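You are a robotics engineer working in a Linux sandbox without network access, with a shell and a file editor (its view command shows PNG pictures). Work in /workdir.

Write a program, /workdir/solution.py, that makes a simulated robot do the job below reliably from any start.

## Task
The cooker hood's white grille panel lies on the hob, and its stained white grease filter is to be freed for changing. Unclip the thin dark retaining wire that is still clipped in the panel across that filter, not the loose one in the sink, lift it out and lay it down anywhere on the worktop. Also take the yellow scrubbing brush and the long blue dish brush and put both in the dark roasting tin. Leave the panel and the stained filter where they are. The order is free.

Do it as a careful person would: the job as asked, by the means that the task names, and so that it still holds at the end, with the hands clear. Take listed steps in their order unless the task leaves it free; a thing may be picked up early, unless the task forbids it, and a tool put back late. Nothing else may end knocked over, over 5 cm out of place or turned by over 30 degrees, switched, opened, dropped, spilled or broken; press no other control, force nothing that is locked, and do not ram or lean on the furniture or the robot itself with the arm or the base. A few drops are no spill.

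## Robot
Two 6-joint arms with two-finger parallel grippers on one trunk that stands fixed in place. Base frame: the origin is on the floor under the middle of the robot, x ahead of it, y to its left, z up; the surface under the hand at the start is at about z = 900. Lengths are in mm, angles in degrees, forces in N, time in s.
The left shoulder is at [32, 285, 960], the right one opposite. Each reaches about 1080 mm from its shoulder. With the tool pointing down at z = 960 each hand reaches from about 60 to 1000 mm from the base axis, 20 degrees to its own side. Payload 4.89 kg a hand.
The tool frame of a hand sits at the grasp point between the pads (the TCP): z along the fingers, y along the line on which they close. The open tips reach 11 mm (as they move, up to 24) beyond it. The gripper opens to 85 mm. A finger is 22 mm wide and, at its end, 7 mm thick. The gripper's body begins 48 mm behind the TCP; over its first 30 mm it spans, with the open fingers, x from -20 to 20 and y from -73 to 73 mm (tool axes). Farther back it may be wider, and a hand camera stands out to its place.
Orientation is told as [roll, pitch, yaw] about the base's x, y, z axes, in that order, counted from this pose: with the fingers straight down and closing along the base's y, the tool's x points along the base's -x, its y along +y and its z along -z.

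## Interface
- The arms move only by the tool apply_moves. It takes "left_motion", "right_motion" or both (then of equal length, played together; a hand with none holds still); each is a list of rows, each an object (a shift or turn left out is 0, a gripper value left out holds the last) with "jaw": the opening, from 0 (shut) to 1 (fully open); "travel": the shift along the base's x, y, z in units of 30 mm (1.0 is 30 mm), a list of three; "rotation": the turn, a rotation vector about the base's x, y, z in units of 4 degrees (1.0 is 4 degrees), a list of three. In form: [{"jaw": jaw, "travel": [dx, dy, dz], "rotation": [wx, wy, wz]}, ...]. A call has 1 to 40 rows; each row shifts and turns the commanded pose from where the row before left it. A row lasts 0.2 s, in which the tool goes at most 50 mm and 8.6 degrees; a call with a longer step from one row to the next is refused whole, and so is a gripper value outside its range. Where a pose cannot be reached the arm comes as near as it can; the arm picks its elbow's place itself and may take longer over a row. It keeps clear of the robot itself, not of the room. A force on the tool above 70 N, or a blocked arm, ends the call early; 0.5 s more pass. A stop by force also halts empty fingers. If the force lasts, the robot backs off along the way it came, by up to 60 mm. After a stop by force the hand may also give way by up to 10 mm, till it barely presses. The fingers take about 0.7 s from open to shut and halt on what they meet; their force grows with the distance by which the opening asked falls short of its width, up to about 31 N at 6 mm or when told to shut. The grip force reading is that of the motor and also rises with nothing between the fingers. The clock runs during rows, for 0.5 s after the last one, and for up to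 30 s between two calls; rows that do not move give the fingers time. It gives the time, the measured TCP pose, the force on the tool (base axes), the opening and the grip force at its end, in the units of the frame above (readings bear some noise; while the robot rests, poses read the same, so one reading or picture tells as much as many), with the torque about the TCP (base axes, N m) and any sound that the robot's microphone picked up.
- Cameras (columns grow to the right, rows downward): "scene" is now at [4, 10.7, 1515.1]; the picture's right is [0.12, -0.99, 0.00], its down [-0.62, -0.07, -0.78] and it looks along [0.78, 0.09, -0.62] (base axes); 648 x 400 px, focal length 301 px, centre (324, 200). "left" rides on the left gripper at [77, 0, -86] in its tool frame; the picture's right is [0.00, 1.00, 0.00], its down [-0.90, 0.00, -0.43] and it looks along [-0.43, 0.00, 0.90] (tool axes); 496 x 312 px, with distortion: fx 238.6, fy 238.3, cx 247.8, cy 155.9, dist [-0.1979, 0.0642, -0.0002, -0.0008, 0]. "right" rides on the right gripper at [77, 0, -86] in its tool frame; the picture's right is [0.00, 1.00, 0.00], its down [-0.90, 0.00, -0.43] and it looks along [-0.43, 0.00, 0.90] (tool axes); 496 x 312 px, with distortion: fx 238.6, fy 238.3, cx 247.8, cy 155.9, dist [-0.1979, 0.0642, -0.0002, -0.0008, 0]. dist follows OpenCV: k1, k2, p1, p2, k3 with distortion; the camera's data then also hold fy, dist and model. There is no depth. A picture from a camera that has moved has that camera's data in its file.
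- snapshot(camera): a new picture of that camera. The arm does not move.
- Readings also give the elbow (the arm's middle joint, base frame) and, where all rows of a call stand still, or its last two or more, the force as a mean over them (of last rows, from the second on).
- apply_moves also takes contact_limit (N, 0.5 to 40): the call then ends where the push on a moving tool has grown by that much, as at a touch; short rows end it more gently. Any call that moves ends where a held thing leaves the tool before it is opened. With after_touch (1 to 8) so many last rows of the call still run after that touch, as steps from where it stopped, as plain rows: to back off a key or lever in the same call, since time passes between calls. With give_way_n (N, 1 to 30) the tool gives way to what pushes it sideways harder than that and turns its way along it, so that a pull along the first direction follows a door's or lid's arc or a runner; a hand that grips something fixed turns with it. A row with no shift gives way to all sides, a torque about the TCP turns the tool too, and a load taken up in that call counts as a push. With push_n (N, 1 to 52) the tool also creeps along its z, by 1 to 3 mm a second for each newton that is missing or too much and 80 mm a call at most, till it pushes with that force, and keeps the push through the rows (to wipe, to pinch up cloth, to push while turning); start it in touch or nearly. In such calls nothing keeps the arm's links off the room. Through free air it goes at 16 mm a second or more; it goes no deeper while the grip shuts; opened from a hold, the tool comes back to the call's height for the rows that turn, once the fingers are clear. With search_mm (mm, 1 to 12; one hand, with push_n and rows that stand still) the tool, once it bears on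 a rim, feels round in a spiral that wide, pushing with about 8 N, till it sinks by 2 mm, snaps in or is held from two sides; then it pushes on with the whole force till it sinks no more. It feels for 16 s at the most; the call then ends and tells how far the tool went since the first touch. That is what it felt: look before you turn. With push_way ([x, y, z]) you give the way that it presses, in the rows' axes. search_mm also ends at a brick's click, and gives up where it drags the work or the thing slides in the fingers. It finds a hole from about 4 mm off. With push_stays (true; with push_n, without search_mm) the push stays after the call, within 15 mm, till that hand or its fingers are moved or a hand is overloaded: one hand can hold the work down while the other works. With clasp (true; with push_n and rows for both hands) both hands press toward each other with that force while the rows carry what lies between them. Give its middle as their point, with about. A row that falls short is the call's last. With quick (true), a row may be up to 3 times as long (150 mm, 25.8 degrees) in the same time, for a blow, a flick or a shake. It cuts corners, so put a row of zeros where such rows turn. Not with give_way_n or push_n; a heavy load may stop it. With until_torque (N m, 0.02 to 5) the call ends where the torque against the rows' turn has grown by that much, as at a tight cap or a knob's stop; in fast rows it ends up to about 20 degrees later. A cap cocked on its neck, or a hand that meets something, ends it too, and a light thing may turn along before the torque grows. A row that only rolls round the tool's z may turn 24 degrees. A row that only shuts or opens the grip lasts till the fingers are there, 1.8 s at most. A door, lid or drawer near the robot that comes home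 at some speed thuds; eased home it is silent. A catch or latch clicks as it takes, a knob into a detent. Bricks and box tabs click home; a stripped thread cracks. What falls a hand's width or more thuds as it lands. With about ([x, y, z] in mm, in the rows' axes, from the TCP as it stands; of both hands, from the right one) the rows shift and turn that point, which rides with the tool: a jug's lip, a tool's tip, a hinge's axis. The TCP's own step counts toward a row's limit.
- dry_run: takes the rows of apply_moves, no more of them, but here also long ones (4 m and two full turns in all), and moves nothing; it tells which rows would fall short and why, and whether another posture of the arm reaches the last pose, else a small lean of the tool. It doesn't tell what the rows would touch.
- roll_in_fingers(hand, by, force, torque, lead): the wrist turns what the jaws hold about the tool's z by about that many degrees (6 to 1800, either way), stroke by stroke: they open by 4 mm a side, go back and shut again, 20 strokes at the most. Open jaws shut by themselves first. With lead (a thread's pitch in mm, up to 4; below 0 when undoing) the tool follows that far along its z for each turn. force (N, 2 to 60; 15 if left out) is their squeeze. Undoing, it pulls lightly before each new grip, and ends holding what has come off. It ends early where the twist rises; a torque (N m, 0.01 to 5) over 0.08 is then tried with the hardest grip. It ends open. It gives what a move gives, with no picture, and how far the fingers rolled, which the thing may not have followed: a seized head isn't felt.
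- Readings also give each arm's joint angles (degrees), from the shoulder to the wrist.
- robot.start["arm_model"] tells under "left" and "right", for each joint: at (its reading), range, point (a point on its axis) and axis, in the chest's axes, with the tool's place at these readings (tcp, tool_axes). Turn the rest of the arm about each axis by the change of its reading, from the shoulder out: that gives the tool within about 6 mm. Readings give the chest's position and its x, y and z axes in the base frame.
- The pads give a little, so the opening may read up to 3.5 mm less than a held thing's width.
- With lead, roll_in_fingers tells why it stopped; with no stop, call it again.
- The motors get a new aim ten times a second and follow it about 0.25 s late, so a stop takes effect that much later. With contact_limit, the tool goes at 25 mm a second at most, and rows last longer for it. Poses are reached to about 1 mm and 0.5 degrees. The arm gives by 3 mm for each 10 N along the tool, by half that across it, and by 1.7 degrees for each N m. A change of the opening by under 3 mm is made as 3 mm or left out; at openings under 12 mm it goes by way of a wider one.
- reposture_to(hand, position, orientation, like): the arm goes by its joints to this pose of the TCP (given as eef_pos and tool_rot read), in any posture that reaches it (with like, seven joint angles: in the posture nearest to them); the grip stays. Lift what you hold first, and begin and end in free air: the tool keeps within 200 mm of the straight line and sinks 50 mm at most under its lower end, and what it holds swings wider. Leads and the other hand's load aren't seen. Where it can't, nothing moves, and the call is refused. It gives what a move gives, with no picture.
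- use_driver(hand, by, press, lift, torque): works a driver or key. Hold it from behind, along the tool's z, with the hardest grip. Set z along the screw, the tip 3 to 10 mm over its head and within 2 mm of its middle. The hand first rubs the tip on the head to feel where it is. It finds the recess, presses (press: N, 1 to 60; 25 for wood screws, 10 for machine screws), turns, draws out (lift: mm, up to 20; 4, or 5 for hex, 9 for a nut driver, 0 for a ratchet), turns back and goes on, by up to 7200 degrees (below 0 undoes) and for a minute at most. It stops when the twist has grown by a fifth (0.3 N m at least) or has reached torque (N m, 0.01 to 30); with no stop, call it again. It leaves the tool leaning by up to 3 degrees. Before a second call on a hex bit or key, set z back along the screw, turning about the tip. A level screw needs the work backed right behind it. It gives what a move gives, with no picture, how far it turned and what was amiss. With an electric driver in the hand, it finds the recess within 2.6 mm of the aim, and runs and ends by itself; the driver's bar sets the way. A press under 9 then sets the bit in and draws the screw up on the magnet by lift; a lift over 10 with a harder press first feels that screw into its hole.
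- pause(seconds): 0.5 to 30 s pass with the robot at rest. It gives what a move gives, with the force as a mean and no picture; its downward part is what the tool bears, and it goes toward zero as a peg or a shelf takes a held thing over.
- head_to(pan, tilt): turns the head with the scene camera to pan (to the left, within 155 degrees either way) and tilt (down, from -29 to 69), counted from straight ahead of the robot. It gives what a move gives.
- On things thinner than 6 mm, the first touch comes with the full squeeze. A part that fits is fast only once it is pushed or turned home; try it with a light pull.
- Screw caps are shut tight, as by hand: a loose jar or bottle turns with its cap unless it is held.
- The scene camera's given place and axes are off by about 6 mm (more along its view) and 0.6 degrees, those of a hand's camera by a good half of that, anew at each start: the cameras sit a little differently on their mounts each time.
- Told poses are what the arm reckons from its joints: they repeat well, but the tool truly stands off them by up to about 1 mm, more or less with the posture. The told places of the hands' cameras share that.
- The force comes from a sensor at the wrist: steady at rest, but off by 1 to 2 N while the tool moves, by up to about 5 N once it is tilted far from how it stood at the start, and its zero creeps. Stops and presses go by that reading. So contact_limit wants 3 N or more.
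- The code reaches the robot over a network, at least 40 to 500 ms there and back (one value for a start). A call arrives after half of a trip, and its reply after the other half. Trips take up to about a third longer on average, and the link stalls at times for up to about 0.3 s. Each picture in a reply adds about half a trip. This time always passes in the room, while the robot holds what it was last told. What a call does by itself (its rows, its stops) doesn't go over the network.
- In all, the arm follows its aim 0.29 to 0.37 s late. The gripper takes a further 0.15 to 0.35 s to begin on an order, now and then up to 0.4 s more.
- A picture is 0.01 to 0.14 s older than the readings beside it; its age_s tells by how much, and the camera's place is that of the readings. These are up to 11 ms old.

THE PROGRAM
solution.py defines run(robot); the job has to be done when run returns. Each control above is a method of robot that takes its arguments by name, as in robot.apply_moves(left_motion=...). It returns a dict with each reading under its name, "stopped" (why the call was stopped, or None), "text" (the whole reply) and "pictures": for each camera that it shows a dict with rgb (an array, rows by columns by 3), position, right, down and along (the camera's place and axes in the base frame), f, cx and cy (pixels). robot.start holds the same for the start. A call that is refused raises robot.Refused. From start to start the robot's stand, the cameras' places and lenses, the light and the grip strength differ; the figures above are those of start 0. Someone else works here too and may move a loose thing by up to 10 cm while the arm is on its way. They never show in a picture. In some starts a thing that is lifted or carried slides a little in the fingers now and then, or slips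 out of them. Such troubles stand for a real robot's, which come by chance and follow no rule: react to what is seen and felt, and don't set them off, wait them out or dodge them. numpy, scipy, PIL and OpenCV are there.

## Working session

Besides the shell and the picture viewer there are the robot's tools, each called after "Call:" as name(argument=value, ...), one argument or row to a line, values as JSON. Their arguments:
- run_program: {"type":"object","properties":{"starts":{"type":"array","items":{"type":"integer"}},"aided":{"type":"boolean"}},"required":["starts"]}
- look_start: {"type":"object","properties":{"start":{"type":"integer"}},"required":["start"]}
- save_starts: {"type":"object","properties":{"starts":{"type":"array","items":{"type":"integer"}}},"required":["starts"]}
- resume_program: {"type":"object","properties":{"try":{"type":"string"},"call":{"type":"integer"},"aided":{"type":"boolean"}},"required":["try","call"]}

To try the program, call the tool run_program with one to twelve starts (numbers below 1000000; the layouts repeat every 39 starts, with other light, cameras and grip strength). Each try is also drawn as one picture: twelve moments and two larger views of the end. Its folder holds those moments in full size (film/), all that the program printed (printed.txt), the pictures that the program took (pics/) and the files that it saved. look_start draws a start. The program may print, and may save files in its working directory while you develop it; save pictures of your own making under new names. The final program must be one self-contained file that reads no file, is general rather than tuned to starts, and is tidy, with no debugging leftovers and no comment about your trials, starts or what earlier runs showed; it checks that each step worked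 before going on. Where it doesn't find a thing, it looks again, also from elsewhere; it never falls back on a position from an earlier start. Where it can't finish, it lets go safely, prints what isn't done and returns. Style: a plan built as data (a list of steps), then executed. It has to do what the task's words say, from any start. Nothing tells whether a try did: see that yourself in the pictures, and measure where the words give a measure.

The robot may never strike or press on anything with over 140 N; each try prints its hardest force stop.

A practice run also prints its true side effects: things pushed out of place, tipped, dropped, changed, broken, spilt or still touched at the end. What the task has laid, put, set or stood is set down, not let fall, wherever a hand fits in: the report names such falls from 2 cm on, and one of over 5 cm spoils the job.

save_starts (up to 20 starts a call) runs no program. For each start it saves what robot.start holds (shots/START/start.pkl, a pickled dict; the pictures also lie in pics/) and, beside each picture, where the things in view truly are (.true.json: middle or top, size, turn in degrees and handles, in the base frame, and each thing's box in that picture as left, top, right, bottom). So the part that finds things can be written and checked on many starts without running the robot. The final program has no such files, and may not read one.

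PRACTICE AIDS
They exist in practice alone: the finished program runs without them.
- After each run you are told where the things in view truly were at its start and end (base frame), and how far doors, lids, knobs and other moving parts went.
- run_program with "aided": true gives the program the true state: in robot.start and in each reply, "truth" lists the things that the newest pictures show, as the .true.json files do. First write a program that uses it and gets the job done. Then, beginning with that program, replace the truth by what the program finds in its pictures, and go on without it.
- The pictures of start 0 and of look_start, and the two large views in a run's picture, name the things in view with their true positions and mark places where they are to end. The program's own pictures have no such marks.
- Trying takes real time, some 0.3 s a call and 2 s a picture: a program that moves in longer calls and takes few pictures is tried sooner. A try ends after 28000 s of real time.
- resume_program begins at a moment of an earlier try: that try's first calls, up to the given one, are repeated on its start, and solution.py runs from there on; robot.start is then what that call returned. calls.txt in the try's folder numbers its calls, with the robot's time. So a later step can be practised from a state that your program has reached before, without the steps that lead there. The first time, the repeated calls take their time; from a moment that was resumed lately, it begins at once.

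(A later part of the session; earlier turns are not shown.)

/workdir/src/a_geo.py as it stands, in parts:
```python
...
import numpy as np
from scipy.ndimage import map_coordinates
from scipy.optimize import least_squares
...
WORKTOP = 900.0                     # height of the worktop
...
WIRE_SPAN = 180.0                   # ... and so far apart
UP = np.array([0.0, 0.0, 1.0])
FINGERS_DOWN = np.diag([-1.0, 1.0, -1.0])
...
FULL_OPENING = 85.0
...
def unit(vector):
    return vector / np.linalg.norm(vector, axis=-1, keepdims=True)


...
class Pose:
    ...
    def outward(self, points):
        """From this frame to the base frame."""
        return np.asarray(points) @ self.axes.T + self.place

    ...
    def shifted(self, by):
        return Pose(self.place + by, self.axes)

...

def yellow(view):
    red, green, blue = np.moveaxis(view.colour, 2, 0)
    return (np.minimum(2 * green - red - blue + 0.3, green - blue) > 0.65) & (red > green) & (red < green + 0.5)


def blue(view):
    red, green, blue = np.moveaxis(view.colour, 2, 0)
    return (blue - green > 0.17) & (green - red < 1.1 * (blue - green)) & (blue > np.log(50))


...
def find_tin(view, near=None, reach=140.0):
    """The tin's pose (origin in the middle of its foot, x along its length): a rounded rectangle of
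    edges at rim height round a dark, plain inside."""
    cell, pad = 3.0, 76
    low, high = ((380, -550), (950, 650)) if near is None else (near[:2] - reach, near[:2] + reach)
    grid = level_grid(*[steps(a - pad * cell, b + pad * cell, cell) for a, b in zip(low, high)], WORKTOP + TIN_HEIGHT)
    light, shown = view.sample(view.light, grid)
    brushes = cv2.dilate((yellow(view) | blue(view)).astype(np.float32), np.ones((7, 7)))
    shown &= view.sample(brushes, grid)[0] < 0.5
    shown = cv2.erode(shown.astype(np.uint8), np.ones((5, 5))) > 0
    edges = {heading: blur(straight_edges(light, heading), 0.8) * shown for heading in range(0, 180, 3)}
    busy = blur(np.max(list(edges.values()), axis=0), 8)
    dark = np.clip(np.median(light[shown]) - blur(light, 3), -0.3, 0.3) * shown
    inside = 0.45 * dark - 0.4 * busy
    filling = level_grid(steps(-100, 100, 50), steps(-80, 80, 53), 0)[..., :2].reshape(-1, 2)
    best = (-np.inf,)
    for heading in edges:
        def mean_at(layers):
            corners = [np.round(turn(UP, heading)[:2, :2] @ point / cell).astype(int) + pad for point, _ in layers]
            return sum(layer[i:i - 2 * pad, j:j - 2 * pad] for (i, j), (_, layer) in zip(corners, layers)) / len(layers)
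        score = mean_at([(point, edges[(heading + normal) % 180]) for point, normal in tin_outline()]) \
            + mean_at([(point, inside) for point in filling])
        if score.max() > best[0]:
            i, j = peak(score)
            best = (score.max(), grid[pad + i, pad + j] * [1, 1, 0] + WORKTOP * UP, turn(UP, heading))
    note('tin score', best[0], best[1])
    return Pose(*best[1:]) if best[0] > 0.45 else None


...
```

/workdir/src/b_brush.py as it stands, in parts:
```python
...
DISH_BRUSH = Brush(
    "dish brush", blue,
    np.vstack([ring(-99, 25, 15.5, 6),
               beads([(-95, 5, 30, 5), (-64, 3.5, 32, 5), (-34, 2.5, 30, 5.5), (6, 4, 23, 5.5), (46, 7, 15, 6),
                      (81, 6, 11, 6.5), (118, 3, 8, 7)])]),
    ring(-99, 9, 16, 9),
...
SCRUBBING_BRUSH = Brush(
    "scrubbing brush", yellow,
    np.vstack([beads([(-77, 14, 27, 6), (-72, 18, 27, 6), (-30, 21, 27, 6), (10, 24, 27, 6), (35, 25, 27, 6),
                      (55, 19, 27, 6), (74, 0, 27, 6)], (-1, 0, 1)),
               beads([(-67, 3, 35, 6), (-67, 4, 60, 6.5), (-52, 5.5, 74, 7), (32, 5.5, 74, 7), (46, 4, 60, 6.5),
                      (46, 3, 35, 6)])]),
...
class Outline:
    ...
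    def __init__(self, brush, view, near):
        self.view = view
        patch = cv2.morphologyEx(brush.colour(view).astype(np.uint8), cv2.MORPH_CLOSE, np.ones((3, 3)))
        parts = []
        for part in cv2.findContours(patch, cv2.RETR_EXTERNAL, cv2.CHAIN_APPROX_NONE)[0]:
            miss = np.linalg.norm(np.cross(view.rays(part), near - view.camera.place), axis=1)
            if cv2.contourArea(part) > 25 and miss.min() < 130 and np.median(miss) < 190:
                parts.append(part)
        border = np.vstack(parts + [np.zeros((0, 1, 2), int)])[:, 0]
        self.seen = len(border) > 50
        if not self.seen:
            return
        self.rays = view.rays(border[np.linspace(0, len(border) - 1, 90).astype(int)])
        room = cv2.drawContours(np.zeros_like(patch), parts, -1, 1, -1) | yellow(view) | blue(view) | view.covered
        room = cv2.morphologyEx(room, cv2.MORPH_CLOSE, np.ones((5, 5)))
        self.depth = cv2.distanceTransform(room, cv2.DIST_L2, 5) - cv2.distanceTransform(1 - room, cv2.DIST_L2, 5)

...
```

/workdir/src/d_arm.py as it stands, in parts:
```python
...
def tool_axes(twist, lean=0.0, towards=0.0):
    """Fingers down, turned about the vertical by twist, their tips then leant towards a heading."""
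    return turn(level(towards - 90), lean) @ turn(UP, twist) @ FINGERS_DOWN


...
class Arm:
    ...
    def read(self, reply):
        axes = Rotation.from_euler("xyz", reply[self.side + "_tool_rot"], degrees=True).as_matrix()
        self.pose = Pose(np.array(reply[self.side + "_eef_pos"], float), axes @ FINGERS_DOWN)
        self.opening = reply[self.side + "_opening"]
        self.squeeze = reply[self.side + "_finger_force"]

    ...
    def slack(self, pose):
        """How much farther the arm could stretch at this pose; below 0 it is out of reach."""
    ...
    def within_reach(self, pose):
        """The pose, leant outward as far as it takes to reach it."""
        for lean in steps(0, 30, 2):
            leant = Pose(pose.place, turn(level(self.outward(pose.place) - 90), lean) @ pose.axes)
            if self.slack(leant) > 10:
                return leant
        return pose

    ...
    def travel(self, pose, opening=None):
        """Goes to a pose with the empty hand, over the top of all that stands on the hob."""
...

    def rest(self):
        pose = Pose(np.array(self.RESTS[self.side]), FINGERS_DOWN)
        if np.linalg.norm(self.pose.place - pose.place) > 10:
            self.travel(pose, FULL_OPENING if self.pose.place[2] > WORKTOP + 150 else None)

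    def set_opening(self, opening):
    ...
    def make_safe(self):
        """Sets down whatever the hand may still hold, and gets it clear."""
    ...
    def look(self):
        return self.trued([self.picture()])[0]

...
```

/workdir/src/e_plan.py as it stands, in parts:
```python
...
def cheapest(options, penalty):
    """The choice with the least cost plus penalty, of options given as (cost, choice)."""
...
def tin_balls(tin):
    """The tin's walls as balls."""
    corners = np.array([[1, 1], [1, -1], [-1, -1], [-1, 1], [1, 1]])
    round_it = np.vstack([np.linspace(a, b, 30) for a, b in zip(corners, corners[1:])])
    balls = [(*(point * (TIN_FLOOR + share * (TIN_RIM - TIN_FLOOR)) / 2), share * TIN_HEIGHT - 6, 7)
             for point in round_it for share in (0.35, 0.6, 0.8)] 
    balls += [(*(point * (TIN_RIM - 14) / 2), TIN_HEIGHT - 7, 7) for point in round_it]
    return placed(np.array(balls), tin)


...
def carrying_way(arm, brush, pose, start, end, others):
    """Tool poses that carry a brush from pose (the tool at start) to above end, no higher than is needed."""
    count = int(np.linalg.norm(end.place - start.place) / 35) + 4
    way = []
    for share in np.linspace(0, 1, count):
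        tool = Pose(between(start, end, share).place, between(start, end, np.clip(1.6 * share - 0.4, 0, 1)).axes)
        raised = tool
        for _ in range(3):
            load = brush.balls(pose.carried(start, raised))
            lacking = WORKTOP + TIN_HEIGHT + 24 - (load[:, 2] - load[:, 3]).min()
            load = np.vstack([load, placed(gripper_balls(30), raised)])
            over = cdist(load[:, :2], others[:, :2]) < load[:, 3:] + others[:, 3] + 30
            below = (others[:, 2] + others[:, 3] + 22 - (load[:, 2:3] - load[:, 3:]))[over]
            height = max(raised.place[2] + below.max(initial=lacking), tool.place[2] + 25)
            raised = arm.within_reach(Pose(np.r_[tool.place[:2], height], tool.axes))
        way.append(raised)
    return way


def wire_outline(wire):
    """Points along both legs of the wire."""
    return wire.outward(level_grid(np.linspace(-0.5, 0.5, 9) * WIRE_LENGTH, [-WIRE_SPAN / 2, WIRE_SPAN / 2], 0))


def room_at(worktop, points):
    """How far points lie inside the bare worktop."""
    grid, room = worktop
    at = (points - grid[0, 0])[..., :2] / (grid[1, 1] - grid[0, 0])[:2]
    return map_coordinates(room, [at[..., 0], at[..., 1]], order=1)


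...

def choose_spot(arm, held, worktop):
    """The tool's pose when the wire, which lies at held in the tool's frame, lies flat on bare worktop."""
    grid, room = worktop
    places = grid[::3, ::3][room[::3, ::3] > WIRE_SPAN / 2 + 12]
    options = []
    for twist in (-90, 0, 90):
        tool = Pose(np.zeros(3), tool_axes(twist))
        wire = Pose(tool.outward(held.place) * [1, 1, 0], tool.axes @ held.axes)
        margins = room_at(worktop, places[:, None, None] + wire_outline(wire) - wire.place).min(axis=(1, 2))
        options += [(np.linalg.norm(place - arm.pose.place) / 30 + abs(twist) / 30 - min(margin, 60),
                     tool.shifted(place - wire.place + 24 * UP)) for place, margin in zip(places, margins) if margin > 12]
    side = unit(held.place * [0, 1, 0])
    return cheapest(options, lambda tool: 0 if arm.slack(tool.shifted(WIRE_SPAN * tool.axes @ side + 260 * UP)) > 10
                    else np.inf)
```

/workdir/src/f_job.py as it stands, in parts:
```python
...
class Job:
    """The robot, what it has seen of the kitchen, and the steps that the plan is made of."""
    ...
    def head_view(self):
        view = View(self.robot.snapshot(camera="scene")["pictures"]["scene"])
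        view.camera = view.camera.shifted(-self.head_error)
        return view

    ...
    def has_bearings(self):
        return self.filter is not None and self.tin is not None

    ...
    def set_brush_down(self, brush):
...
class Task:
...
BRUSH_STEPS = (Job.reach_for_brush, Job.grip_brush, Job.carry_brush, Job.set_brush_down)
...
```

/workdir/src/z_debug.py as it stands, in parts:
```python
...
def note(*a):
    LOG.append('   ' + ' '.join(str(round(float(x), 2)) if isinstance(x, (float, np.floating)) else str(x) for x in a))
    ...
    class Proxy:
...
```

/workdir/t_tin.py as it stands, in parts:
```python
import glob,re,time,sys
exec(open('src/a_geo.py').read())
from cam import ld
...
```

```bash
cd /workdir; cat src/f_job.py src/z_debug.py dev.py t_pl.py
```

```text
# ---------------------------------------------------------------- the job

class Job:
    """The robot, what it has seen of the kitchen, and the steps that the plan is made of."""

    def __init__(self, robot):
        self.robot = robot
        self.left, self.right = Arm(robot, "left"), Arm(robot, "right")
        self.head_error = np.zeros(3)
        self.filter = self.tin = None
        self.brushes = {}       # where each brush was last seen
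        self.views = []         # the hand's views of the brush that is being fetched
        self.grip = self.tool = None
        self.wire = self.worktop = self.spot = None
        self.wire_places = []   # where the wire may have got to, the likeliest first

    def head_view(self):
        view = View(self.robot.snapshot(camera="scene")["pictures"]["scene"])
        view.camera = view.camera.shifted(-self.head_error)
        return view

    def overview(self):
        """A head view with both arms out of the way; brings the tin's place up to date."""
        self.left.rest()
        self.right.rest()
        view = self.head_view()
        self.tin = self.tin and find_tin(view, self.tin.place) or find_tin(view) or self.tin
        return view

    def obstacles(self, but=None):
        """The balls of all brushes but one."""
        nowhere = np.zeros((1, 4))
        return np.vstack([nowhere] + [brush.balls(pose) for brush, pose in self.brushes.items() if brush is not but])

    # ---- getting one's bearings

    def has_bearings(self):
        return self.filter is not None and self.tin is not None

    def find_filter_and_tin(self):
        for pan, tilt in ((-15, 45), (35, 42), (12, 42))[::-1]:
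            self.robot.head_to(pan=pan, tilt=tilt)
            self.filter = find_filter(self.overview())
            if self.has_bearings():
                return
        raise Setback("the filter and the tin are not both in sight")

    def true_head_camera(self):
        """Measures the tin from close by, which tells by how much the head's camera is off."""
        before = self.tin
        view, = self.right.look_from([self.right.viewpoint(before.place + TIN_HEIGHT * UP, 380)])
        close = find_tin(view, before.place, 39)
        self.overview()
        if close and np.linalg.norm(self.tin.place - before.place) < 8:
            self.head_error += self.tin.place - close.place
            self.tin = close
        note('head error', self.head_error)

    # ---- the brushes

    def search_brush(self, brush):
        """Yields rough places of a brush: from the head, then from the hand over each part of the work."""
        around = [self.filter, self.tin.place]
        yield spot_brush(brush, self.overview(), around, 480)
        for place in (self.filter, self.tin.place, (self.filter + self.tin.place) / 2 - [100, 300, 0]):
            view, = self.right.look_from([self.right.viewpoint(place, 400)])
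            yield spot_brush(brush, view, [place], 450)

    def locate_brush(self, brush):
        self.brushes.pop(brush, None)
        for near in self.search_brush(brush):
            for turns in ((-25, 25), (0, 40)) if near is not None else ():
                self.views = self.right.look_from([self.right.viewpoint(near, 280, turned, 18) for turned in turns])
                pose = fit_brush(brush, self.views, near)
                if pose:
                    self.brushes[brush] = pose
                    return
                closer = spot_brush(brush, self.views[-1], [near], 250)
                near = near if closer is None else closer
        raise Setback(f"the {brush.name} is not to be seen")

    def is_in_tin(self, brush):
        self.locate_brush(brush)
        pose = self.brushes[brush]
        inside = np.abs(self.tin.inward(pose.outward(brush.body[:, :3]))[:, :2]) < TIN_RIM / 2 - 8
        return bool(inside.all()) and brush.foot(pose) < WORKTOP + 30

    def follow_brush(self, brush):
        """Takes one more view and brings the brush's pose up to date; tells the tool's pose for the grip."""
        self.views.append(self.right.look())
        pose = fit_brush(brush, self.views, brush.middle(self.brushes[brush]), self.brushes[brush])
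        if not pose:
            raise Setback(f"the {brush.name} is no longer where it was")
        self.brushes[brush] = pose
        return tool_on(brush, pose, *self.grip)

    def reach_for_brush(self, brush):
        for other in (DISH_BRUSH, SCRUBBING_BRUSH):
            pose = other is not brush and fit_brush(other, self.views, brush.middle(self.brushes[brush]))
            if pose:
                self.brushes[other] = pose
        self.grip = choose_grip(self.right, brush, self.brushes[brush], self.tin, self.obstacles(brush))
        if not self.grip:
            raise Setback(f"there is no way to take hold of the {brush.name}")
        tool = tool_on(brush, self.brushes[brush], *self.grip)
        note('grip', self.grip[0], tool.place, *lean_and_twist(tool.axes))
        self.right.travel(self.right.within_reach(tool.shifted(-80 * tool.axes[:, 2])), approach_opening(self.grip[0]))
        tool = self.follow_brush(brush)
        self.right.move(tool.shifted(-60 * tool.axes[:, 2]), step=15)
        if self.right.move(tool.shifted(-12 * tool.axes[:, 2]), tool, step=(5, 3), feel=3.5):
            if np.linalg.norm(self.right.pose.place - tool.place) > 12:
                raise Setback(f"the fingers met something above the {brush.name}")
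            self.right.move(self.right.pose.shifted(2.5 * UP), step=3)

    def grip_brush(self, brush):
        if np.linalg.norm(self.follow_brush(brush).place - self.right.pose.place) > 15:
            raise Setback(f"the {brush.name} is not between the fingers")
        self.right.grip()
        if not -9 < self.right.opening - self.grip[0].width < 9:
            self.right.let_go()
            raise Setback(f"the fingers did not close on the {brush.name}")
        self.tool = self.right.pose

    def carry_brush(self, brush):
        arm, pose, others = self.right, self.brushes[brush], self.obstacles(brush)
        self.tin = find_tin(self.head_view(), self.tin.place) or self.tin
        self.spot = choose_place(arm, brush, pose, self.tool, self.tin, others)
        if not self.spot:
            raise Setback("there is no place for it in the tin")
        way = carrying_way(arm, brush, pose, self.tool, self.spot, others)
        note('place', self.spot.place, *lean_and_twist(self.spot.axes), [round(p.place[2]) for p in way])
        arm.move(*way, step=[12] + [24] * (len(way) - 1))

    def set_brush_down(self, brush):
        arm, end = self.right, self.spot
        if not arm.move(end.shifted(22 * UP), end.shifted(-18 * UP), step=(5, 3), feel=5.0):
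            raise Setback("it met no bottom")
        if arm.pose.place[2] > end.place[2] + 35:
            raise Setback("it came down on something")
        arm.let_go()
        self.brushes.pop(brush)

    # ---- the wire

    def locate_wire(self):
        self.worktop = bare_worktop(self.overview(), self.tin)
        for near in self.wire_places + [self.filter + [0, 110, 0], self.filter - [0, 110, 0]]:
            first = self.left.viewpoint(near, 250)
            poses = [first.shifted(shift) for shift in ([-15, 0, 0], [-60, 80, -10], [-100, -60, -25])]
            self.wire = find_wire(self.left.look_from([self.left.within_reach(pose) for pose in poses]), near)
            if self.wire:
                self.wire_places = [self.wire.place]
                return
        raise Setback("the wire is not to be seen")

    def wire_is_on_worktop(self):
        self.locate_wire()
        outline = wire_outline(self.wire)
        note('wire room', room_at(self.worktop, outline).min(), outline[..., 2].min(), outline[..., 2].max())
        return outline[..., 2].mean() < WORKTOP + 15 and (room_at(self.worktop, outline) > 0).mean() > 0.8

    def straddle_wire(self):
        """Brings the open fingertips down on either side of a leg of the wire."""
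        arm = self.left
        tool = choose_pinch(arm, self.wire, np.vstack([self.obstacles(), tin_balls(self.tin)]))
        if not tool:
            raise Setback("the wire is out of reach")
        arm.travel(arm.within_reach(tool.shifted(70 * UP)), 15)
        arm.move(tool.shifted(16 * UP), step=12)
        along = self.wire.axes[:, 0] * np.sign(self.wire.axes[:, 0] @ tool.axes[:, 0])
        for _ in range(4):
            arm.camera_offsets = arm.camera_offsets[-1:]
            leg = tool.place - 22.5 * UP + np.array([[0], [80]]) * along
            leg, clear = trim_line([arm.look()], leg, 9, 0.25)
            if clear < 0.45:
                raise Setback("the wire is not under the fingers")
            along = unit(leg[1] - leg[0])
            tool = Pose(leg[0] + 22.5 * UP, tool_axes(heading_of(-along)))
            miss = tool.inward(arm.pose.place)[1]
            note('miss', miss, clear, tool.place, heading_of(-along))
            if abs(miss) < 0.7:
                break
            arm.move(tool.shifted(12 * UP), step=4)
        if not arm.move(tool.shifted(-14 * UP), step=2, feel=3.5):
            note('no touch')
            arm.move(tool, step=4)
        else:
            arm.move(arm.pose.shifted(0.4 * UP))
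        note('side', tool.inward(arm.pose.place))

    def pinch_wire(self):
        arm = self.left
        for _ in range(3):
            arm.grip()
            if arm.holding and arm.squeeze > 14:
                break
            arm.holding = False
            arm.set_opening(15)
        if not arm.holding or arm.opening > 4:
            arm.let_go()
            raise Setback("the fingers did not close on the wire")
        self.tool = arm.pose

    def unclip_wire(self):
        arm = self.left
        held = Pose(self.tool.inward(self.wire.place), self.tool.axes.T @ self.wire.axes)
        self.spot = choose_spot(arm, held, self.worktop)
        if not self.spot:
            raise Setback("there is no bare worktop for the wire")
        note('spot', self.spot.place, lean_and_twist(self.spot.axes)[1], held.place)
        if arm.move(self.tool.shifted(14 * UP), step=1.5, feel=25):
            raise Setback("the wire does not come loose")
        top = self.tool.shifted(190 * UP)
        while arm.slack(top) < 6:
            top = top.shifted(-5 * level(arm.outward(top.place)))
        arm.move(between(self.tool, top, 0.5), top, step=12)

    def lay_wire(self):
        """Carries the hanging wire over, stands its free leg on the worktop and tips it down flat."""
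        arm, end = self.left, self.spot
        side = end.axes[:, 1] * np.sign(self.tool.inward(self.wire.place)[1])
        arc = [end.shifted(WIRE_SPAN * ((1 - np.cos(a)) * side + np.sin(a) * UP))
               for a in np.radians([84, 70, 56, 42, 28, 14, 4])]
        height = max(arm.pose.place[2] + 25, WORKTOP + 285)
        drawn_back = arm.pose.shifted(-75 * level(arm.outward(arm.pose.place)) + (height - arm.pose.place[2]) * UP)
        over = arc[0].shifted((height - arc[0].place[2]) * UP)
        lying = self.wire.carried(self.tool, end).place
        self.wire_places = [lying, (lying + self.wire.place) / 2, self.wire.place]
        arm.move(drawn_back, over, arc[0].shifted(10 * UP), step=(15, 20, 14))
        arm.move(*arc, step=12)
        if not arm.move(end.shifted(-8 * UP), step=2, feel=3.5):
            raise Setback("the wire met no worktop")
        arm.let_go()


# ---------------------------------------------------------------- the plan

@dataclass(frozen=True)
class Task:
    goal: str
    is_done: Callable
    steps: tuple
    things: tuple = ()


BRUSH_STEPS = (Job.reach_for_brush, Job.grip_brush, Job.carry_brush, Job.set_brush_down)

PLAN = [
    Task("find the filter and the tin", Job.has_bearings, (Job.find_filter_and_tin, Job.true_head_camera)),
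    Task("put the dish brush in the tin", Job.is_in_tin, BRUSH_STEPS, (DISH_BRUSH,)),
    Task("put the scrubbing brush in the tin", Job.is_in_tin, BRUSH_STEPS, (SCRUBBING_BRUSH,)),
    Task("unclip the wire and lay it on the worktop", Job.wire_is_on_worktop,
         (Job.straddle_wire, Job.pinch_wire, Job.unclip_wire, Job.lay_wire)),
]
ATTEMPTS = 6


def carry_out(job, task):
    """Works at a task till a fresh look shows it done; tells whether that came about."""
    for attempt in range(ATTEMPTS + 1):
        try:
            if task.is_done(job, *task.things):
                return True
            for step in task.steps if attempt < ATTEMPTS else ():
                note('STEP', step.__name__)
                step(job, *task.things)
        except (Setback, job.robot.Refused) as setback:
            print(f"{task.goal}: {setback}")
            for arm in (job.left, job.right):
                with suppress(Setback, job.robot.Refused):
                    arm.make_safe()
    return False


def run(robot):
    job = Job(robot)
    undone = []
    for task in PLAN:
        if not carry_out(job, task):
            undone.append(task.goal)
    job.left.rest()
    job.right.rest()
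    print("Not done: " + "; ".join(undone) if undone else "Done.")


np.set_printoptions(precision=1, suppress=True, linewidth=200)
LOG = []
def note(*a):
    LOG.append('   ' + ' '.join(str(round(float(x), 2)) if isinstance(x, (float, np.floating)) else str(x) for x in a))
def trace(arm, r, options):
    h = arm.side
    extra = [l for l in r['text'].split('\n') if l.startswith('heard')]
    lean, twist = lean_and_twist(arm.pose.axes)
    LOG.append(f"{h[0]} t{r['time_s']} {arm.pose.place} l{lean[:2]} tw{twist:.0f} F{np.array(r[h+'_ft_force'])} o{arm.opening} {arm.squeeze} {options or ''} {(r['stopped'] or '')[:70]} {extra or ''}")
_run = run
def run(robot):
    import builtins, traceback, time
    said = []
    globals()['print'] = lambda *a: (said.append(' '.join(map(str, a))), note('PRINT', *a))
    snap = robot.snapshot
    class Proxy:
        def __getattr__(self, k): return getattr(robot, k)
        def snapshot(self, camera):
            r = snap(camera=camera); Proxy.n += 1
            note('PIC', Proxy.n, camera); return r
    Proxy.n = 0
    t = time.process_time()
    try: _run(Proxy())
    except Exception: said.append(traceback.format_exc()); note(said[-1])
    open('log.txt', 'w').write('\n'.join(LOG) + '\n')
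    builtins.print('\n'.join(said), 'cpu', round(time.process_time() - t))
import numpy as np,cv2,glob,re,time,sys,json
np.set_printoptions(precision=1,suppress=True,linewidth=150)
def note(*a): print('  ',*[round(float(x),2) if isinstance(x,(float,np.floating)) else x for x in a])
for f in sorted(glob.glob('/workdir/src/[a-y]_*.py')): exec(compile(open(f).read(),f,'exec'))
from cam import ld
LAY='ABCABCABCABCABCABCABCBCBCBCBCBCBCBCCCCC'; OFF={'A':(0,0,0),'B':(50,50,0),'C':(0,50,0)}
def overlay(p,v,balls,col=(0,0,255),k=2,im=None):
    if im is None: im=cv2.resize(p['rgb'][:,:,::-1],None,fx=k,fy=k,interpolation=cv2.INTER_CUBIC)
    at,_=v.pixels(balls[:,:3]); m=np.zeros(im.shape[:2],np.uint8)
    for a,b in zip(at,balls): cv2.circle(m,tuple(int(x) for x in ((a+.5)*k-.5)*16),int(16*k*b[3]*v.focal[0]/np.linalg.norm(b[:3]-v.camera.place)),1,-1,shift=4)
    cv2.drawContours(im,cv2.findContours(m,cv2.RETR_LIST,cv2.CHAIN_APPROX_NONE)[0],-1,col,1); return im
def tile(ims,cols,out='v/a.png'):
    H=max(i.shape[0] for i in ims);W=max(i.shape[1] for i in ims); o=np.zeros((-(-len(ims)//cols)*H,cols*W,3),np.uint8)
    for n,i in enumerate(ims): o[n//cols*H:n//cols*H+i.shape[0],n%cols*W:n%cols*W+i.shape[1]]=i
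    cv2.imwrite(out,o)
exec(open('dev.py').read())
import pickle
class Rb: start=pickle.load(open('shots/0/start.pkl','rb'))
R,L=Arm(Rb,'right'),Arm(Rb,'left')
for lay in 'ABC':
    o=np.array(OFF[lay],float)
    D=Pose(np.array([917,-217,968.])+o,Rotation.from_euler('xyz',[4,-9,88],degrees=True).as_matrix()); S=Pose(np.array([837,-170,949.])+o,np.eye(3)); tin=Pose(np.array([505,150,900.])+o,turn(UP,90))
    oth=SCRUBBING_BRUSH.balls(S)
    for br,P in((DISH_BRUSH,D),(SCRUBBING_BRUSH,S)):
        t=time.time(); g=choose_grip(R,br,P,tin,oth); tool=tool_on(br,P,*g); e=choose_place(R,br,P,tool,tin,oth); way=carrying_way(R,br,P,tool,e,oth)
        print(lay,br.name,g[0].at,tool.place-o,*lean_and_twist(tool.axes),'->',e.place-o,*lean_and_twist(e.axes),round(time.time()-t,1)); print([(round(p.place[2]),round(R.slack(p))) for p in way])
        oth=br.balls(P.carried(tool,e))
    W=Pose(np.array([861,97,951.])+o,np.eye(3)); tool=choose_pinch(L,W,oth); print(tool.place,lean_and_twist(tool.axes))
    s={'A':3,'B':27,'C':30}[lay]; wt=bare_worktop(View(ld(f'shots/{s}/pics/000_scene.png')),tin); L.pose=tool
    t=time.time(); sp=choose_spot(L,Pose(tool.inward(W.place),tool.axes.T@W.axes),wt); print(sp.place-o,lean_and_twist(sp.axes),W.carried(tool,sp).place-o,time.time()-t)
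```

```bash
cd /workdir; cat aid1.py; cat base.py | head -120; ls runs; cat cam.py sheet.py lg.sh
```

```text
def slack(h,p,R):
    sg=1 if h=='left' else -1
    W=np.array(p)-242*R[:,2]; rel=W[:2]-[60,420*sg]; rho=np.hypot(*rel); a=np.sqrt(rho**2-134**2)
    th=np.arctan2(rel[1],rel[0])+sg*np.arctan2(134,a); u=np.array([np.cos(th),np.sin(th),0]); n=np.array([-u[1],u[0],0])
    a5=np.cross(R[:,2],n); a5/=np.linalg.norm(a5)
    return 817-np.hypot(a-100*a5@u,W[2]-100*a5[2]-960)
def Rx(a): return Rot.from_euler('x',a,degrees=True).as_matrix()
def Ry(a): return Rot.from_euler('y',a,degrees=True).as_matrix()
def Rz(a): return Rot.from_euler('z',a,degrees=True).as_matrix()
def T(b,name,cams=()):
    for c in (None,)+tuple(cams):
        if c: b.last={**b.last,**b.r.snapshot(camera=c)}
        for t in b.things():
            if t['name']==name: return t
def run(robot):
    b=Bot(robot); b.watch=('retaining wire','dish brush','scrubbing brush','roasting tin','hood grille panel')
    seen={}
    rep=b.rep
    def rep2(h,tag=''):
        w=b.watch; b.watch=(); rep(h,tag); b.watch=w
        for t in b.things():
            k=(t['centre'],t.get('yaw'),t.get('tilt'),t.get('foot_top_z'))
            if t['name'] in w and seen.get(t['name'])!=k: seen[t['name']]=k; print('        ',t['name'],*k)
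    b.rep=rep2
    P=np.array(T(b,'hood grille panel')['centre']); o=P-[882,-50,998]
    h='left'
    b.go('right',[450,-400,1200]); robot.head_to(pan=0,tilt=38)
    yl=187+o[1]; xg=60+np.sqrt(785**2-(420-yl)**2)
    b.go(h,[xg-60,yl-60,1130],rpy(0,0,0),jaw=.18); b.last={**b.last,**robot.snapshot(camera='scene')}; b.snap(h)
    b.go(h,[xg,yl,990]); b.snap(h)
    b.by(h,[0,0,-25],step=2,contact_limit=3.5,tag='touch')
    b.by(h,[0,0,.4]); b.jaw(h,0)
    if b.last['left_finger_force']<16: b.jaw(h,.18); b.jaw(h,0)
    b.by(h,[0,0,12],step=1.5,tag='pop')
    b.go(h,[xg,yl,1080],step=12); b.go(h,[xg,yl,1165],step=12)
    b.go(h,[xg-70,yl+30,1195],step=15); b.snap('scene')
    b.go(h,[600+o[0],560+o[1],1190],rpy(0,0,90),step=20,turn=5); b.snap(h)
    xf=420+o[0]; y=600+o[1]
    b.go(h,[xf+135,y,1110],step=15); b.snap(h)
    for a in (60,40,20,4):
        b.go(h,[xf+180-180*np.cos(np.radians(a)),y,924+180*np.sin(np.radians(a))],step=12)
    b.by(h,[0,0,-25],step=2,contact_limit=3.5,tag='touch'); b.snap(h)
    b.jaw(h,.2); b.by(h,[0,0,60],step=15); b.by(h,[0,0,120]); b.snap(h)
    b.go(h,[450,650,1200],rpy(0,0,0))
    h='right'
    b.go(h,[700+o[0],-220+o[1],1150],rpy(0,-20,0),jaw=.5); b.snap(h); b.last={**b.last,**robot.snapshot(camera='scene')}
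    for attempt in range(2):
        t=T(b,'dish brush',('scene','right')); c=np.array(t['centre']); yaw=t['yaw']+90
        g=c+Rz(yaw)@[-4,-18,6]
        for lean in range(0,45,5):
            R=Rz(yaw)@Ry(-lean)@rpy(0,0,-90)
            if slack(h,g+[0,0,30],R)>15 and slack(h,g-90*R[:,2],R)>10: break
        print('lean',lean)
        b.go(h,g-90*R[:,2],R); b.snap(h)
        if np.linalg.norm(np.array(T(b,'dish brush',('scene',))['centre'])-c)<4: break
    b.go(h,g-6*R[:,2],step=15); b.snap(h); b.jaw(h,0)
    b.go(h,g-6*R[:,2]+[0,0,20],step=8); b.go(h,g+[-50,0,80],step=15); b.snap(h)
    tin=np.array(T(b,'roasting tin',('scene',))['centre'])
    R2=Rx(-8)@Rz(-yaw)@R
    b.go(h,[650+o[0],-50+o[1],1080],step=25); b.last={**b.last,**robot.snapshot(camera='scene')}
    b.go(h,[tin[0]+55,tin[1]-18,1060],R2,step=25); b.snap(h)
    tin=np.array(T(b,'roasting tin',('scene',))['centre'])
    b.go(h,[tin[0]+55,tin[1]-18,1060]); b.go(h,[tin[0]+55,tin[1]-18,955],step=15)
    b.by(h,[0,0,-35],step=3,contact_limit=3.5,tag='touch'); b.snap(h)
    b.jaw(h,.45); b.go(h,b.pose(h)[0]-120*R2[:,2],step=20); b.snap(h)
    b.go(h,[650,-100,1130],rpy(0,0,0),jaw=.7)
    for attempt in range(2):
        t=T(b,'scrubbing brush',('scene','right')); c=np.array(t['centre']); yaw=t['yaw']
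        g=c+Rz(yaw)@[-10,0,33]
        for lean in range(0,45,5):
            R=Rz(yaw)@Ry(-lean)@R0
            if slack(h,g+[0,0,20],R)>15 and slack(h,g-90*R[:,2],R)>10: break
        print('lean',lean)
        b.go(h,g-90*R[:,2],R); b.snap(h)
        if np.linalg.norm(np.array(T(b,'scrubbing brush',('scene',))['centre'])-c)<4: break
    b.go(h,g-4*R[:,2],step=15); b.snap(h); b.jaw(h,0)
    b.go(h,g+[0,0,20],step=8); b.go(h,g+[-50,0,60],step=15); b.snap(h)
    b.go(h,[650+o[0],-50+o[1],1090],step=25); b.last={**b.last,**robot.snapshot(camera='scene')}
    tin=np.array(T(b,'roasting tin',('scene',))['centre'])
    R2=Rz(90-yaw)@R
    b.go(h,[tin[0]-40,tin[1],1090],R2,step=25); b.snap(h)
    tin=np.array(T(b,'roasting tin',('scene',))['centre'])
    b.go(h,[tin[0]-40,tin[1],1090]); b.go(h,[tin[0]-40,tin[1],1000],step=15)
    b.by(h,[0,0,-35],step=3,contact_limit=3.5,tag='touch'); b.snap(h)
    b.jaw(h,.6); b.go(h,b.pose(h)[0]-120*R2[:,2],step=20); b.snap(h)
    b.go(h,[500,-250,1200],rpy(0,0,0)); b.last={**b.last,**robot.snapshot(camera='scene')}; b.rep(h)
import pickle
import numpy as np, cv2
from scipy.spatial.transform import Rotation as Rot
R0=np.diag([-1.,1.,-1.])
def rpy(r,p,y): return Rot.from_euler('xyz',[r,p,y],degrees=True).as_matrix()@R0
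class Bot:
    def __init__(s,robot):
        s.r=robot; s.last=robot.start; s.n=0; s.cmd={}
        for h in('left','right'): s.sync(h)
    def pose(s,h):
        return np.array(s.last[h+'_eef_pos'],float),rpy(*s.last[h+'_tool_rot'])
    def sync(s,h): s.cmd[h]=s.pose(h)
    def rows(s,h,p,R,jaw=None,step=40,turn=7,n=None):
        p0,Ra=s.pose(h)
        p=p0 if p is None else np.array(p,float)
        R=Ra if R is None else R
        w=Rot.from_matrix(R@Ra.T).as_rotvec(degrees=True)
        d=p-p0
        n=n or max(1,int(np.ceil(max(np.linalg.norm(d)/step,np.linalg.norm(w)/turn))))
        row={'travel':(d/n/30).tolist(),'rotation':(w/n/4).tolist()}
        if jaw is not None: row['jaw']=jaw
        return [dict(row) for _ in range(n)]
    def do(s,h,rows,tag='',**k):
        s.last=s.r.apply_moves(**{h+'_motion':rows},**k); s.rep(h,tag); return s.last
    def rep(s,h,tag=''):
        L=s.last
        print(tag,h,'t',L['time_s'],L[h+'_eef_pos'],L[h+'_tool_rot'],'F',L[h+'_ft_force'],'M',L[h+'_moment'],'open',L[h+'_opening'],L[h+'_finger_force'],'stop',L['stopped'],[l for l in L['text'].split('\n') if not l.startswith(('left','right','time_s','chest','head','truth'))][:3])
        for t in s.things():
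            if t['name'] in s.watch: print('      ',t['name'],t['centre'],t.get('yaw'),t.get('tilt'),t.get('foot_top_z'))
    watch=('retaining wire','hood grille panel')
    def things(s):
        T=s.last.get('truth') or []
        return T['things'] if isinstance(T,dict) else T
    def go(s,h,p=None,R=None,jaw=None,step=40,turn=7,tag='',n=None,**k):
        return s.do(h,s.rows(h,p,R,jaw,step,turn,n),tag,**k)
    def by(s,h,d,**k): return s.go(h,s.pose(h)[0]+np.array(d,float),**k)
    def jaw(s,h,j,tag='jaw'): return s.do(h,[{'jaw':j}],tag)
    def snap(s,c,name=None):
        r=s.r.snapshot(camera=c); p=r['pictures'][c]
        name=name or f'{s.n:02d}'; s.n+=1
        pickle.dump(dict(p,truth=r.get('truth'),read={k:v for k,v in r.items() if k not in('pictures','truth','text')}),open(f's_{name}_{c}.pkl','wb'))
        cv2.imwrite(f's_{name}_{c}.png',p['rgb'][:,:,::-1])
        return p
002_start1
004_start0
005_start0
006_start0
007_start0
008_start0
009_start0
009_start1
010_start0
010_start1
011_start0
012_start2
012_start3
012_start4
012_start5
012_start6
012_start7
012_start8
012_start9
import numpy as np, cv2, pickle, json
def ld(f):
    if f.endswith('.pkl'): return pickle.load(open(f,'rb'))
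    d=json.load(open(f[:-4]+'.json')); d['rgb']=cv2.imread(f)[:,:,::-1].copy()
    for k in('position','right','down','along','dist'):
        if k in d: d[k]=np.array(d[k],float)
    return d
def proj(p,P):
    P=np.asarray(P,float)-p['position']
    z=P@p['along']; x=P@p['right']/z; y=P@p['down']/z
    if 'dist' in p:
        k1,k2,p1,p2,k3=p['dist']; r=x*x+y*y; f=1+r*(k1+r*(k2+r*k3))
        x,y=x*f+2*p1*x*y+p2*(r+2*x*x),y*f+p1*(r+2*y*y)+2*p2*x*y
    return np.stack([p['cx']+p['f']*x,p['cy']+p.get('fy',p['f'])*y],-1)
def ray(p,uv):
    uv=np.asarray(uv,float).reshape(-1,2)
    K=np.array([[p['f'],0,p['cx']],[0,p.get('fy',p['f']),p['cy']],[0,0,1]])
    n=cv2.undistortPointsIter(uv[:,None],K,np.array(p.get('dist',np.zeros(5)),float),None,None,(3,40,1e-8))[:,0]
    return n[:,:1]*p['right']+n[:,1:]*p['down']+p['along']
def onz(p,uv,z):
    r=ray(p,uv); return p['position']+r*((z-p['position'][2])/r[:,2:])
def tri(obs):
    A=np.zeros((3,3));b=np.zeros(3)
    for p,uv in obs:
        r=ray(p,uv)[0]; r/=np.linalg.norm(r); M=np.eye(3)-np.outer(r,r); A+=M; b+=M@p['position']
    return np.linalg.solve(A,b)
def ortho(p,x0,x1,y0,y1,z,s):
    X,Y=np.meshgrid(np.arange(x1,x0,-s),np.arange(y1,y0,-s),indexing='ij')
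    uv=proj(p,np.stack([X,Y,np.full_like(X,z)],-1)).astype(np.float32)
    return cv2.remap(p['rgb'],uv[...,0],uv[...,1],cv2.INTER_CUBIC)
import sys,cv2,numpy as np,glob,os
out,cols,k=sys.argv[1],int(sys.argv[2]),float(sys.argv[3])
ims=[]
for f in sys.argv[4:]:
    im=cv2.resize(cv2.imread(f),None,fx=k,fy=k,interpolation=cv2.INTER_CUBIC if k>=1 else cv2.INTER_AREA)
    cv2.putText(im,'/'.join(f.split('/')[-2:])[-34:],(5,15),0,0.5,(0,0,255),1); ims.append(im)
H=max(i.shape[0] for i in ims);W=max(i.shape[1] for i in ims)
rows=-(-len(ims)//cols)
o=np.zeros((rows*H,cols*W,3),np.uint8)
for n,i in enumerate(ims): o[n//cols*H:n//cols*H+i.shape[0],n%cols*W:n%cols*W+i.shape[1]]=i
cv2.imwrite(out,o)
#!/bin/bash
# compact log view
sed -E "s/ M \[[^]]*\]//; s/ stop None \[\]//; s/stopped in row ([0-9]+) \((left|right) hand\): the force on the tool changed[^[]*\[.*got\"/TOUCH\1/; s/\.0([],])/\1/g" "$1"
```

View /workdir/start0/pics/000_scene.png

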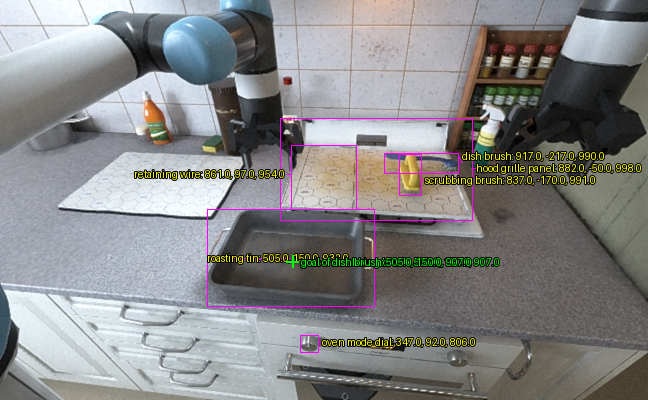

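```bash
cd /workdir; python3 - <<'E'
import re
def sub(f,a,b,c=1):
    s=open(f).read(); assert s.count(a)>=1,(f,a); open(f,'w').write(s.replace(a,b) if c==0 else s.replace(a,b,c))
sub('src/a_geo.py','def yellow(view):','def is_yellow(view):')
sub('src/a_geo.py','def blue(view):','def is_blue(view):')
sub('src/a_geo.py','(yellow(view) | blue(view))','(is_yellow(view) | is_blue(view))')
sub('src/b_brush.py','"dish brush", blue','"dish brush", is_blue')
sub('src/b_brush.py','"scrubbing brush", yellow','"scrubbing brush", is_yellow')
sub('src/b_brush.py','| yellow(view) | blue(view) |','| is_yellow(view) | is_blue(view) |')
sub('src/a_geo.py','from scipy.ndimage import map_coordinates','from scipy.ndimage import map_coordinates, maximum_filter1d')
sub('src/e_plan.py','''        way.append(raised)
    return way
''','''        way.append((tool, raised.place[2]))
    heights = maximum_filter1d([height for _, height in way], 3)
    return [arm.within_reach(Pose(np.r_[tool.place[:2], height], tool.axes)) for (tool, _), height in zip(way, heights)]
''')
sub('src/e_plan.py','for share in (0.35, 0.6, 0.8)] \n','for share in (0.35, 0.6, 0.8)]\n')
s=open('src/e_plan.py').read()
s=s[:s.index('def choose_spot')]+'''def choose_spot(arm, held, worktop):
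    """The tool's pose when the wire, which lies at held in the tool's frame, lies flat on bare worktop."""
    grid, room = worktop
    places = grid[::3, ::3][room[::3, ::3] > WIRE_SPAN / 2 + 12]
    side = unit(held.place * [0, 1, 0])
    options = []
    for twist in (-90, 0, 90):
        tool = Pose(24 * UP, tool_axes(twist))
        wire = Pose(tool.outward(held.place) * [1, 1, 0], tool.axes @ held.axes)
        margins = room_at(worktop, places[:, None, None] + wire_outline(wire) - wire.place).min(axis=(1, 2))
        inward = 10 - 10 * (tool.axes @ side)[0]
        options += [(np.linalg.norm(place - arm.base) / 10 + inward - min(margin, 60), tool.shifted(place - wire.place))
                    for place, margin in zip(places, margins) if margin > 12]

    def penalty(tool):
        over_free_leg = tool.shifted(WIRE_SPAN * tool.axes @ side + 260 * UP)
        return 0 if min(arm.slack(tool), arm.slack(over_free_leg)) > 10 else np.inf

    return cheapest(options, penalty)
'''
open('src/e_plan.py','w').write(s)
sub('src/f_job.py','((-15, 45), (35, 42), (12, 42))[::-1]','((12, 42), (35, 42), (-15, 45))')
sub('src/f_job.py','''    def set_brush_down(self, brush):
        arm, end = self.right, self.spot
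''','''    def set_brush_down(self, brush):
        arm = self.right
        note('tin again', find_tin(self.head_view(), self.tin.place), self.tin.place)
        note('tin again by hand', find_tin(arm.look(), self.tin.place))
        end = self.spot
''')
s=open('src/f_job.py').read()
s=s[:s.index('BRUSH_STEPS =')]+'''BRUSH_STEPS = (Job.reach_for_brush, Job.grip_brush, Job.carry_brush, Job.set_brush_down)
WIRE_STEPS = (Job.straddle_wire, Job.pinch_wire, Job.unclip_wire, Job.lay_wire)

BEARINGS = Task("find the filter and the tin", Job.has_bearings, (Job.find_filter_and_tin, Job.true_head_camera))
STOW_DISH_BRUSH = Task("put the dish brush in the tin", Job.is_in_tin, BRUSH_STEPS, (DISH_BRUSH,))
STOW_SCRUBBING_BRUSH = Task("put the scrubbing brush in the tin", Job.is_in_tin, BRUSH_STEPS, (SCRUBBING_BRUSH,))
REMOVE_WIRE = Task("unclip the wire and lay it on the worktop", Job.wire_is_on_worktop, WIRE_STEPS)
CLEAR_HANDS = Task("take the hands clear", Job.hands_are_clear, (Job.clear_hands,))

# A task that is already done is only checked, so the dish brush comes up again once the other lies beside it.
PLAN = [BEARINGS, STOW_DISH_BRUSH, STOW_SCRUBBING_BRUSH, STOW_DISH_BRUSH, REMOVE_WIRE, CLEAR_HANDS]
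ATTEMPTS = 6


def carry_out(job, task):
    """Works at a task till a fresh look shows it done; tells whether that came about."""
    for attempt in range(ATTEMPTS + 1):
        try:
            if task.is_done(job, *task.things):
                return True
            for step in task.steps if attempt < ATTEMPTS else ():
                note('STEP', step.__name__)
                step(job, *task.things)
        except (Setback, job.robot.Refused) as setback:
            print(f"{task.goal}: {setback}")
            for arm in (job.left, job.right):
                with suppress(Setback, job.robot.Refused):
                    arm.make_safe()
    return False


def run(robot):
    job = Job(robot)
    done = {task.goal: False for task in PLAN}
    for task in PLAN:
        done[task.goal] = carry_out(job, task)
        if not job.has_bearings():
            break
    undone = [goal for goal in done if not done[goal]]
    print("Not done: " + "; ".join(undone) if undone else "Done.")
'''
s=s.replace('''        self.left.rest()
        self.right.rest()
        view = self.head_view()''','''        self.clear_hands()
        view = self.head_view()''')
s=s.replace('''    def overview(self):''','''    def hands_are_clear(self):
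        return self.left.is_at_rest() and self.right.is_at_rest()

    def clear_hands(self):
        self.left.rest()
        self.right.rest()

    def overview(self):''')
open('src/f_job.py','w').write(s)
sub('src/d_arm.py','''    def rest(self):
        pose = Pose(np.array(self.RESTS[self.side]), FINGERS_DOWN)
        if np.linalg.norm(self.pose.place - pose.place) > 10:
            self.travel(pose, FULL_OPENING if self.pose.place[2] > WORKTOP + 150 else None)
''','''    def is_at_rest(self):
        return np.linalg.norm(self.pose.place - self.RESTS[self.side]) < 12

    def rest(self):
        if not self.is_at_rest():
            self.travel(Pose(np.array(self.RESTS[self.side]), FINGERS_DOWN))
''')
s=open('src/z_debug.py').read()
s=s.replace('''            note('PIC', Proxy.n, camera); return r''','''            T = r.get('truth') or []
            T = T['things'] if isinstance(T, dict) else T
            new = []
            for t in T:
                k = (t['centre'], t.get('yaw'), t.get('tilt'))
                if t['name'] in ('retaining wire', 'dish brush', 'scrubbing brush', 'roasting tin') and seen.get(t['name']) != k:
                    seen[t['name']] = k; new.append(f"TRUE {t['name']} {k}")
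            note('PIC', Proxy.n, camera, *new); return r''').replace("    said = []\n","    said = []; seen = {}\n")
open('src/z_debug.py','w').write(s)
E
./mk.sh; python3 t_pl.py
```

```text
1194 solution.py
A dish brush (-18, 0, 27) [ 918.1 -239.   991.8] [ 6.2 -6.5  0. ] 87.36181195564107 -> [560.  130.2 931. ] [ -2.6 -10.3   0. ] 89.76887141679089 0.3
[(1077, 15), (1079, 20), (1079, 34), (1090, 42), (1093, 54), (1093, 65), (1093, 76), (1092, 86), (1090, 95), (1089, 102), (1040, 131), (1023, 143), (1022, 146), (1020, 148), (1019, 148), (1017, 147), (1016, 146), (1016, 143)]
A scrubbing brush (-8, 0, 74) [ 829. -170. 1023.] [ 0. -0.  0.] 0.0 -> [460.  143.5 978. ] [ 0. -0.  0.] 89.99999999999999 0.2
[(1063, 39), (1063, 53), (1063, 66), (1063, 78), (1063, 90), (1063, 100), (1063, 110), (1063, 118), (1063, 125), (1063, 132), (1063, 137), (1063, 141), (1063, 144), (1063, 146), (1063, 146), (1063, 146), (1063, 144)]
[811.  187.  973.5] (array([ 0., -0.,  0.]), np.float64(0.0))
[400. 586. 924.] (array([ 0., -0.,  0.]), np.float64(89.99999999999999)) [490.  636.  901.5] 0.003913402557373047
B dish brush (-18, 0, 27) [ 918.1 -239.   991.8] [  4.8 -17.3   0. ] 86.15393698423145 -> [560.  130.2 931. ] [ -3.3 -21.1   0. ] 89.3939444364311 0.3
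[(1080, 13), (1081, 18), (1081, 22), (1090, 30), (1093, 40), (1093, 51), (1093, 60), (1092, 68), (1090, 75), (1089, 81), (1040, 106), (1023, 115), (1022, 117), (1020, 118), (1019, 117), (1017, 115), (1016, 113), (1016, 109)]
B scrubbing brush (-8, 0, 74) [ 829. -170. 1023.] [ 3.1 -8.5  0. ] -0.2285824987023716 -> [460.  143.5 978. ] [ 8.5  3.1 -0. ] 89.77141750129762 0.2
[(1063, 22), (1063, 36), (1063, 48), (1063, 60), (1064, 70), (1065, 76), (1065, 81), (1066, 86), (1066, 90), (1066, 94), (1066, 97), (1066, 99), (1066, 101), (1065, 102), (1064, 103), (1063, 104), (1063, 104)]
[826.  237.  973.5] (array([ 0., -0.,  0.]), np.float64(0.0))
[422. 537. 924.] (array([ 0., -0.,  0.]), np.float64(89.99999999999999)) [512.  622.  901.5] 0.0029697418212890625
C dish brush (-18, 0, 27) [ 918.1 -239.   991.8] [ 2.5 -8.6  0. ] 86.87260458497792 -> [560.  130.2 931. ] [ -6.1 -12.5   0. ] 89.33091793700197 0.2
[(1078, 19), (1079, 14), (1079, 26), (1090, 32), (1093, 42), (1093, 51), (1093, 60), (1092, 67), (1090, 74), (1089, 79), (1040, 105), (1023, 113), (1022, 114), (1020, 114), (1019, 112), (1017, 109), (1016, 106), (1016, 101)]
C scrubbing brush (-8, 0, 74) [ 829. -170. 1023.] [-0.5 -3.   0. ] 0.012007959765666803 -> [460.  143.5 978. ] [ 3.  -0.5  0. ] 90.01200795976565 0.1
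[(1063, 36), (1063, 48), (1063, 60), (1063, 70), (1063, 80), (1064, 88), (1064, 96), (1064, 103), (1064, 108), (1064, 113), (1064, 117), (1064, 120), (1064, 122), (1064, 124), (1063, 124), (1063, 123), (1063, 120)]
[826.  237.  973.5] (array([ 0., -0.,  0.]), np.float64(0.0))
[412. 599. 924.] (array([ 0., -0.,  0.]), np.float64(89.99999999999999)) [502.  634.  901.5] 0.0038928985595703125
```

Call:
run_program(
  starts=[0],
  aided=true,
)

```text
start 0: the program ran to its end; ended at 522 s after 298 calls; force stops 1, the hardest at 70 N; side effects: none; picture: runs/013_start0/film.png
truly, at the start (base frame, mm): hood grille panel middle [882.0, -50.0, 998.0], turned -90.0 degrees; scrubbing brush middle [837.0, -170.0, 991.0], turned 0.0 degrees; roasting tin middle [505.0, 150.0, 932.0], turned -90.0 degrees; dish brush middle [917.0, -217.0, 990.0], turned -92.0 degrees; oven mode dial middle [347.0, 92.0, 806.0], turned to 0.0 degrees (shut 0.0, open 270.0); retaining wire middle [861.0, 97.0, 954.0], turned -90.0 degrees
truly, at the end (base frame, mm): hood grille panel middle [882.0, -50.0, 998.0], turned -90.0 degrees; scrubbing brush middle [463.0, 143.0, 946.0], turned 91.0 degrees; roasting tin middle [505.0, 150.0, 932.0], turned -90.0 degrees; dish brush middle [565.0, 138.0, 924.0], turned -91.0 degrees
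truly, parts that move: oven mode dial turns from 0 (shut) to 270 (open) degrees: 0 at the start, 0 to 0 on the way, 0 at the end; spray trigger turns from 0 (shut) to 20 (open) degrees: -0 at the start, -0 to -0 on the way, -0 at the end; front left knob turns from 0 (shut) to 170 (open) degrees: 0 at the start, 0 to 0 on the way, 0 at the end; left slide bolt slides from 0 (shut) to 12 (open) mm: 0 at the start, 0 to 0 on the way, 0 at the end; back left knob turns from 0 (shut) to 170 (open) degrees: 0 at the start, 0 to 0 on the way, 0 at the end; back right knob turns from 0 (shut) to 170 (open) degrees: 0 at the start, 0 to 0 on the way, 0 at the end; front right knob turns from 0 (shut) to 170 (open) degrees: 0 at the start, 0 to 0 on the way, 0 at the end; top drawer unit drawer slides from 0 (shut) to 475 (open) mm: 0 at the start, 0 to 0 on the way, 0 at the end
put the scrubbing brush in the tin: the scrubbing brush is not to be seen
put the scrubbing brush in the tin: the scrubbing brush is not to be seen
put the scrubbing brush in the tin: the scrubbing brush is not to be seen
put the scrubbing brush in the tin: the scrubbing brush is not to be seen
put the scrubbing brush in the tin: the scrubbing brush is not to be seen
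put the scrubbing brush in the tin: the scrubbing brush is not to be seen
unclip the wire and lay it on the worktop: stopped in row 1 (left hand): the force on the tool passed its limit at 70 N (the readings are from after the stop); the commanded pose is now the measured one
Not done: put the scrubbing brush in the tin cpu 36
```

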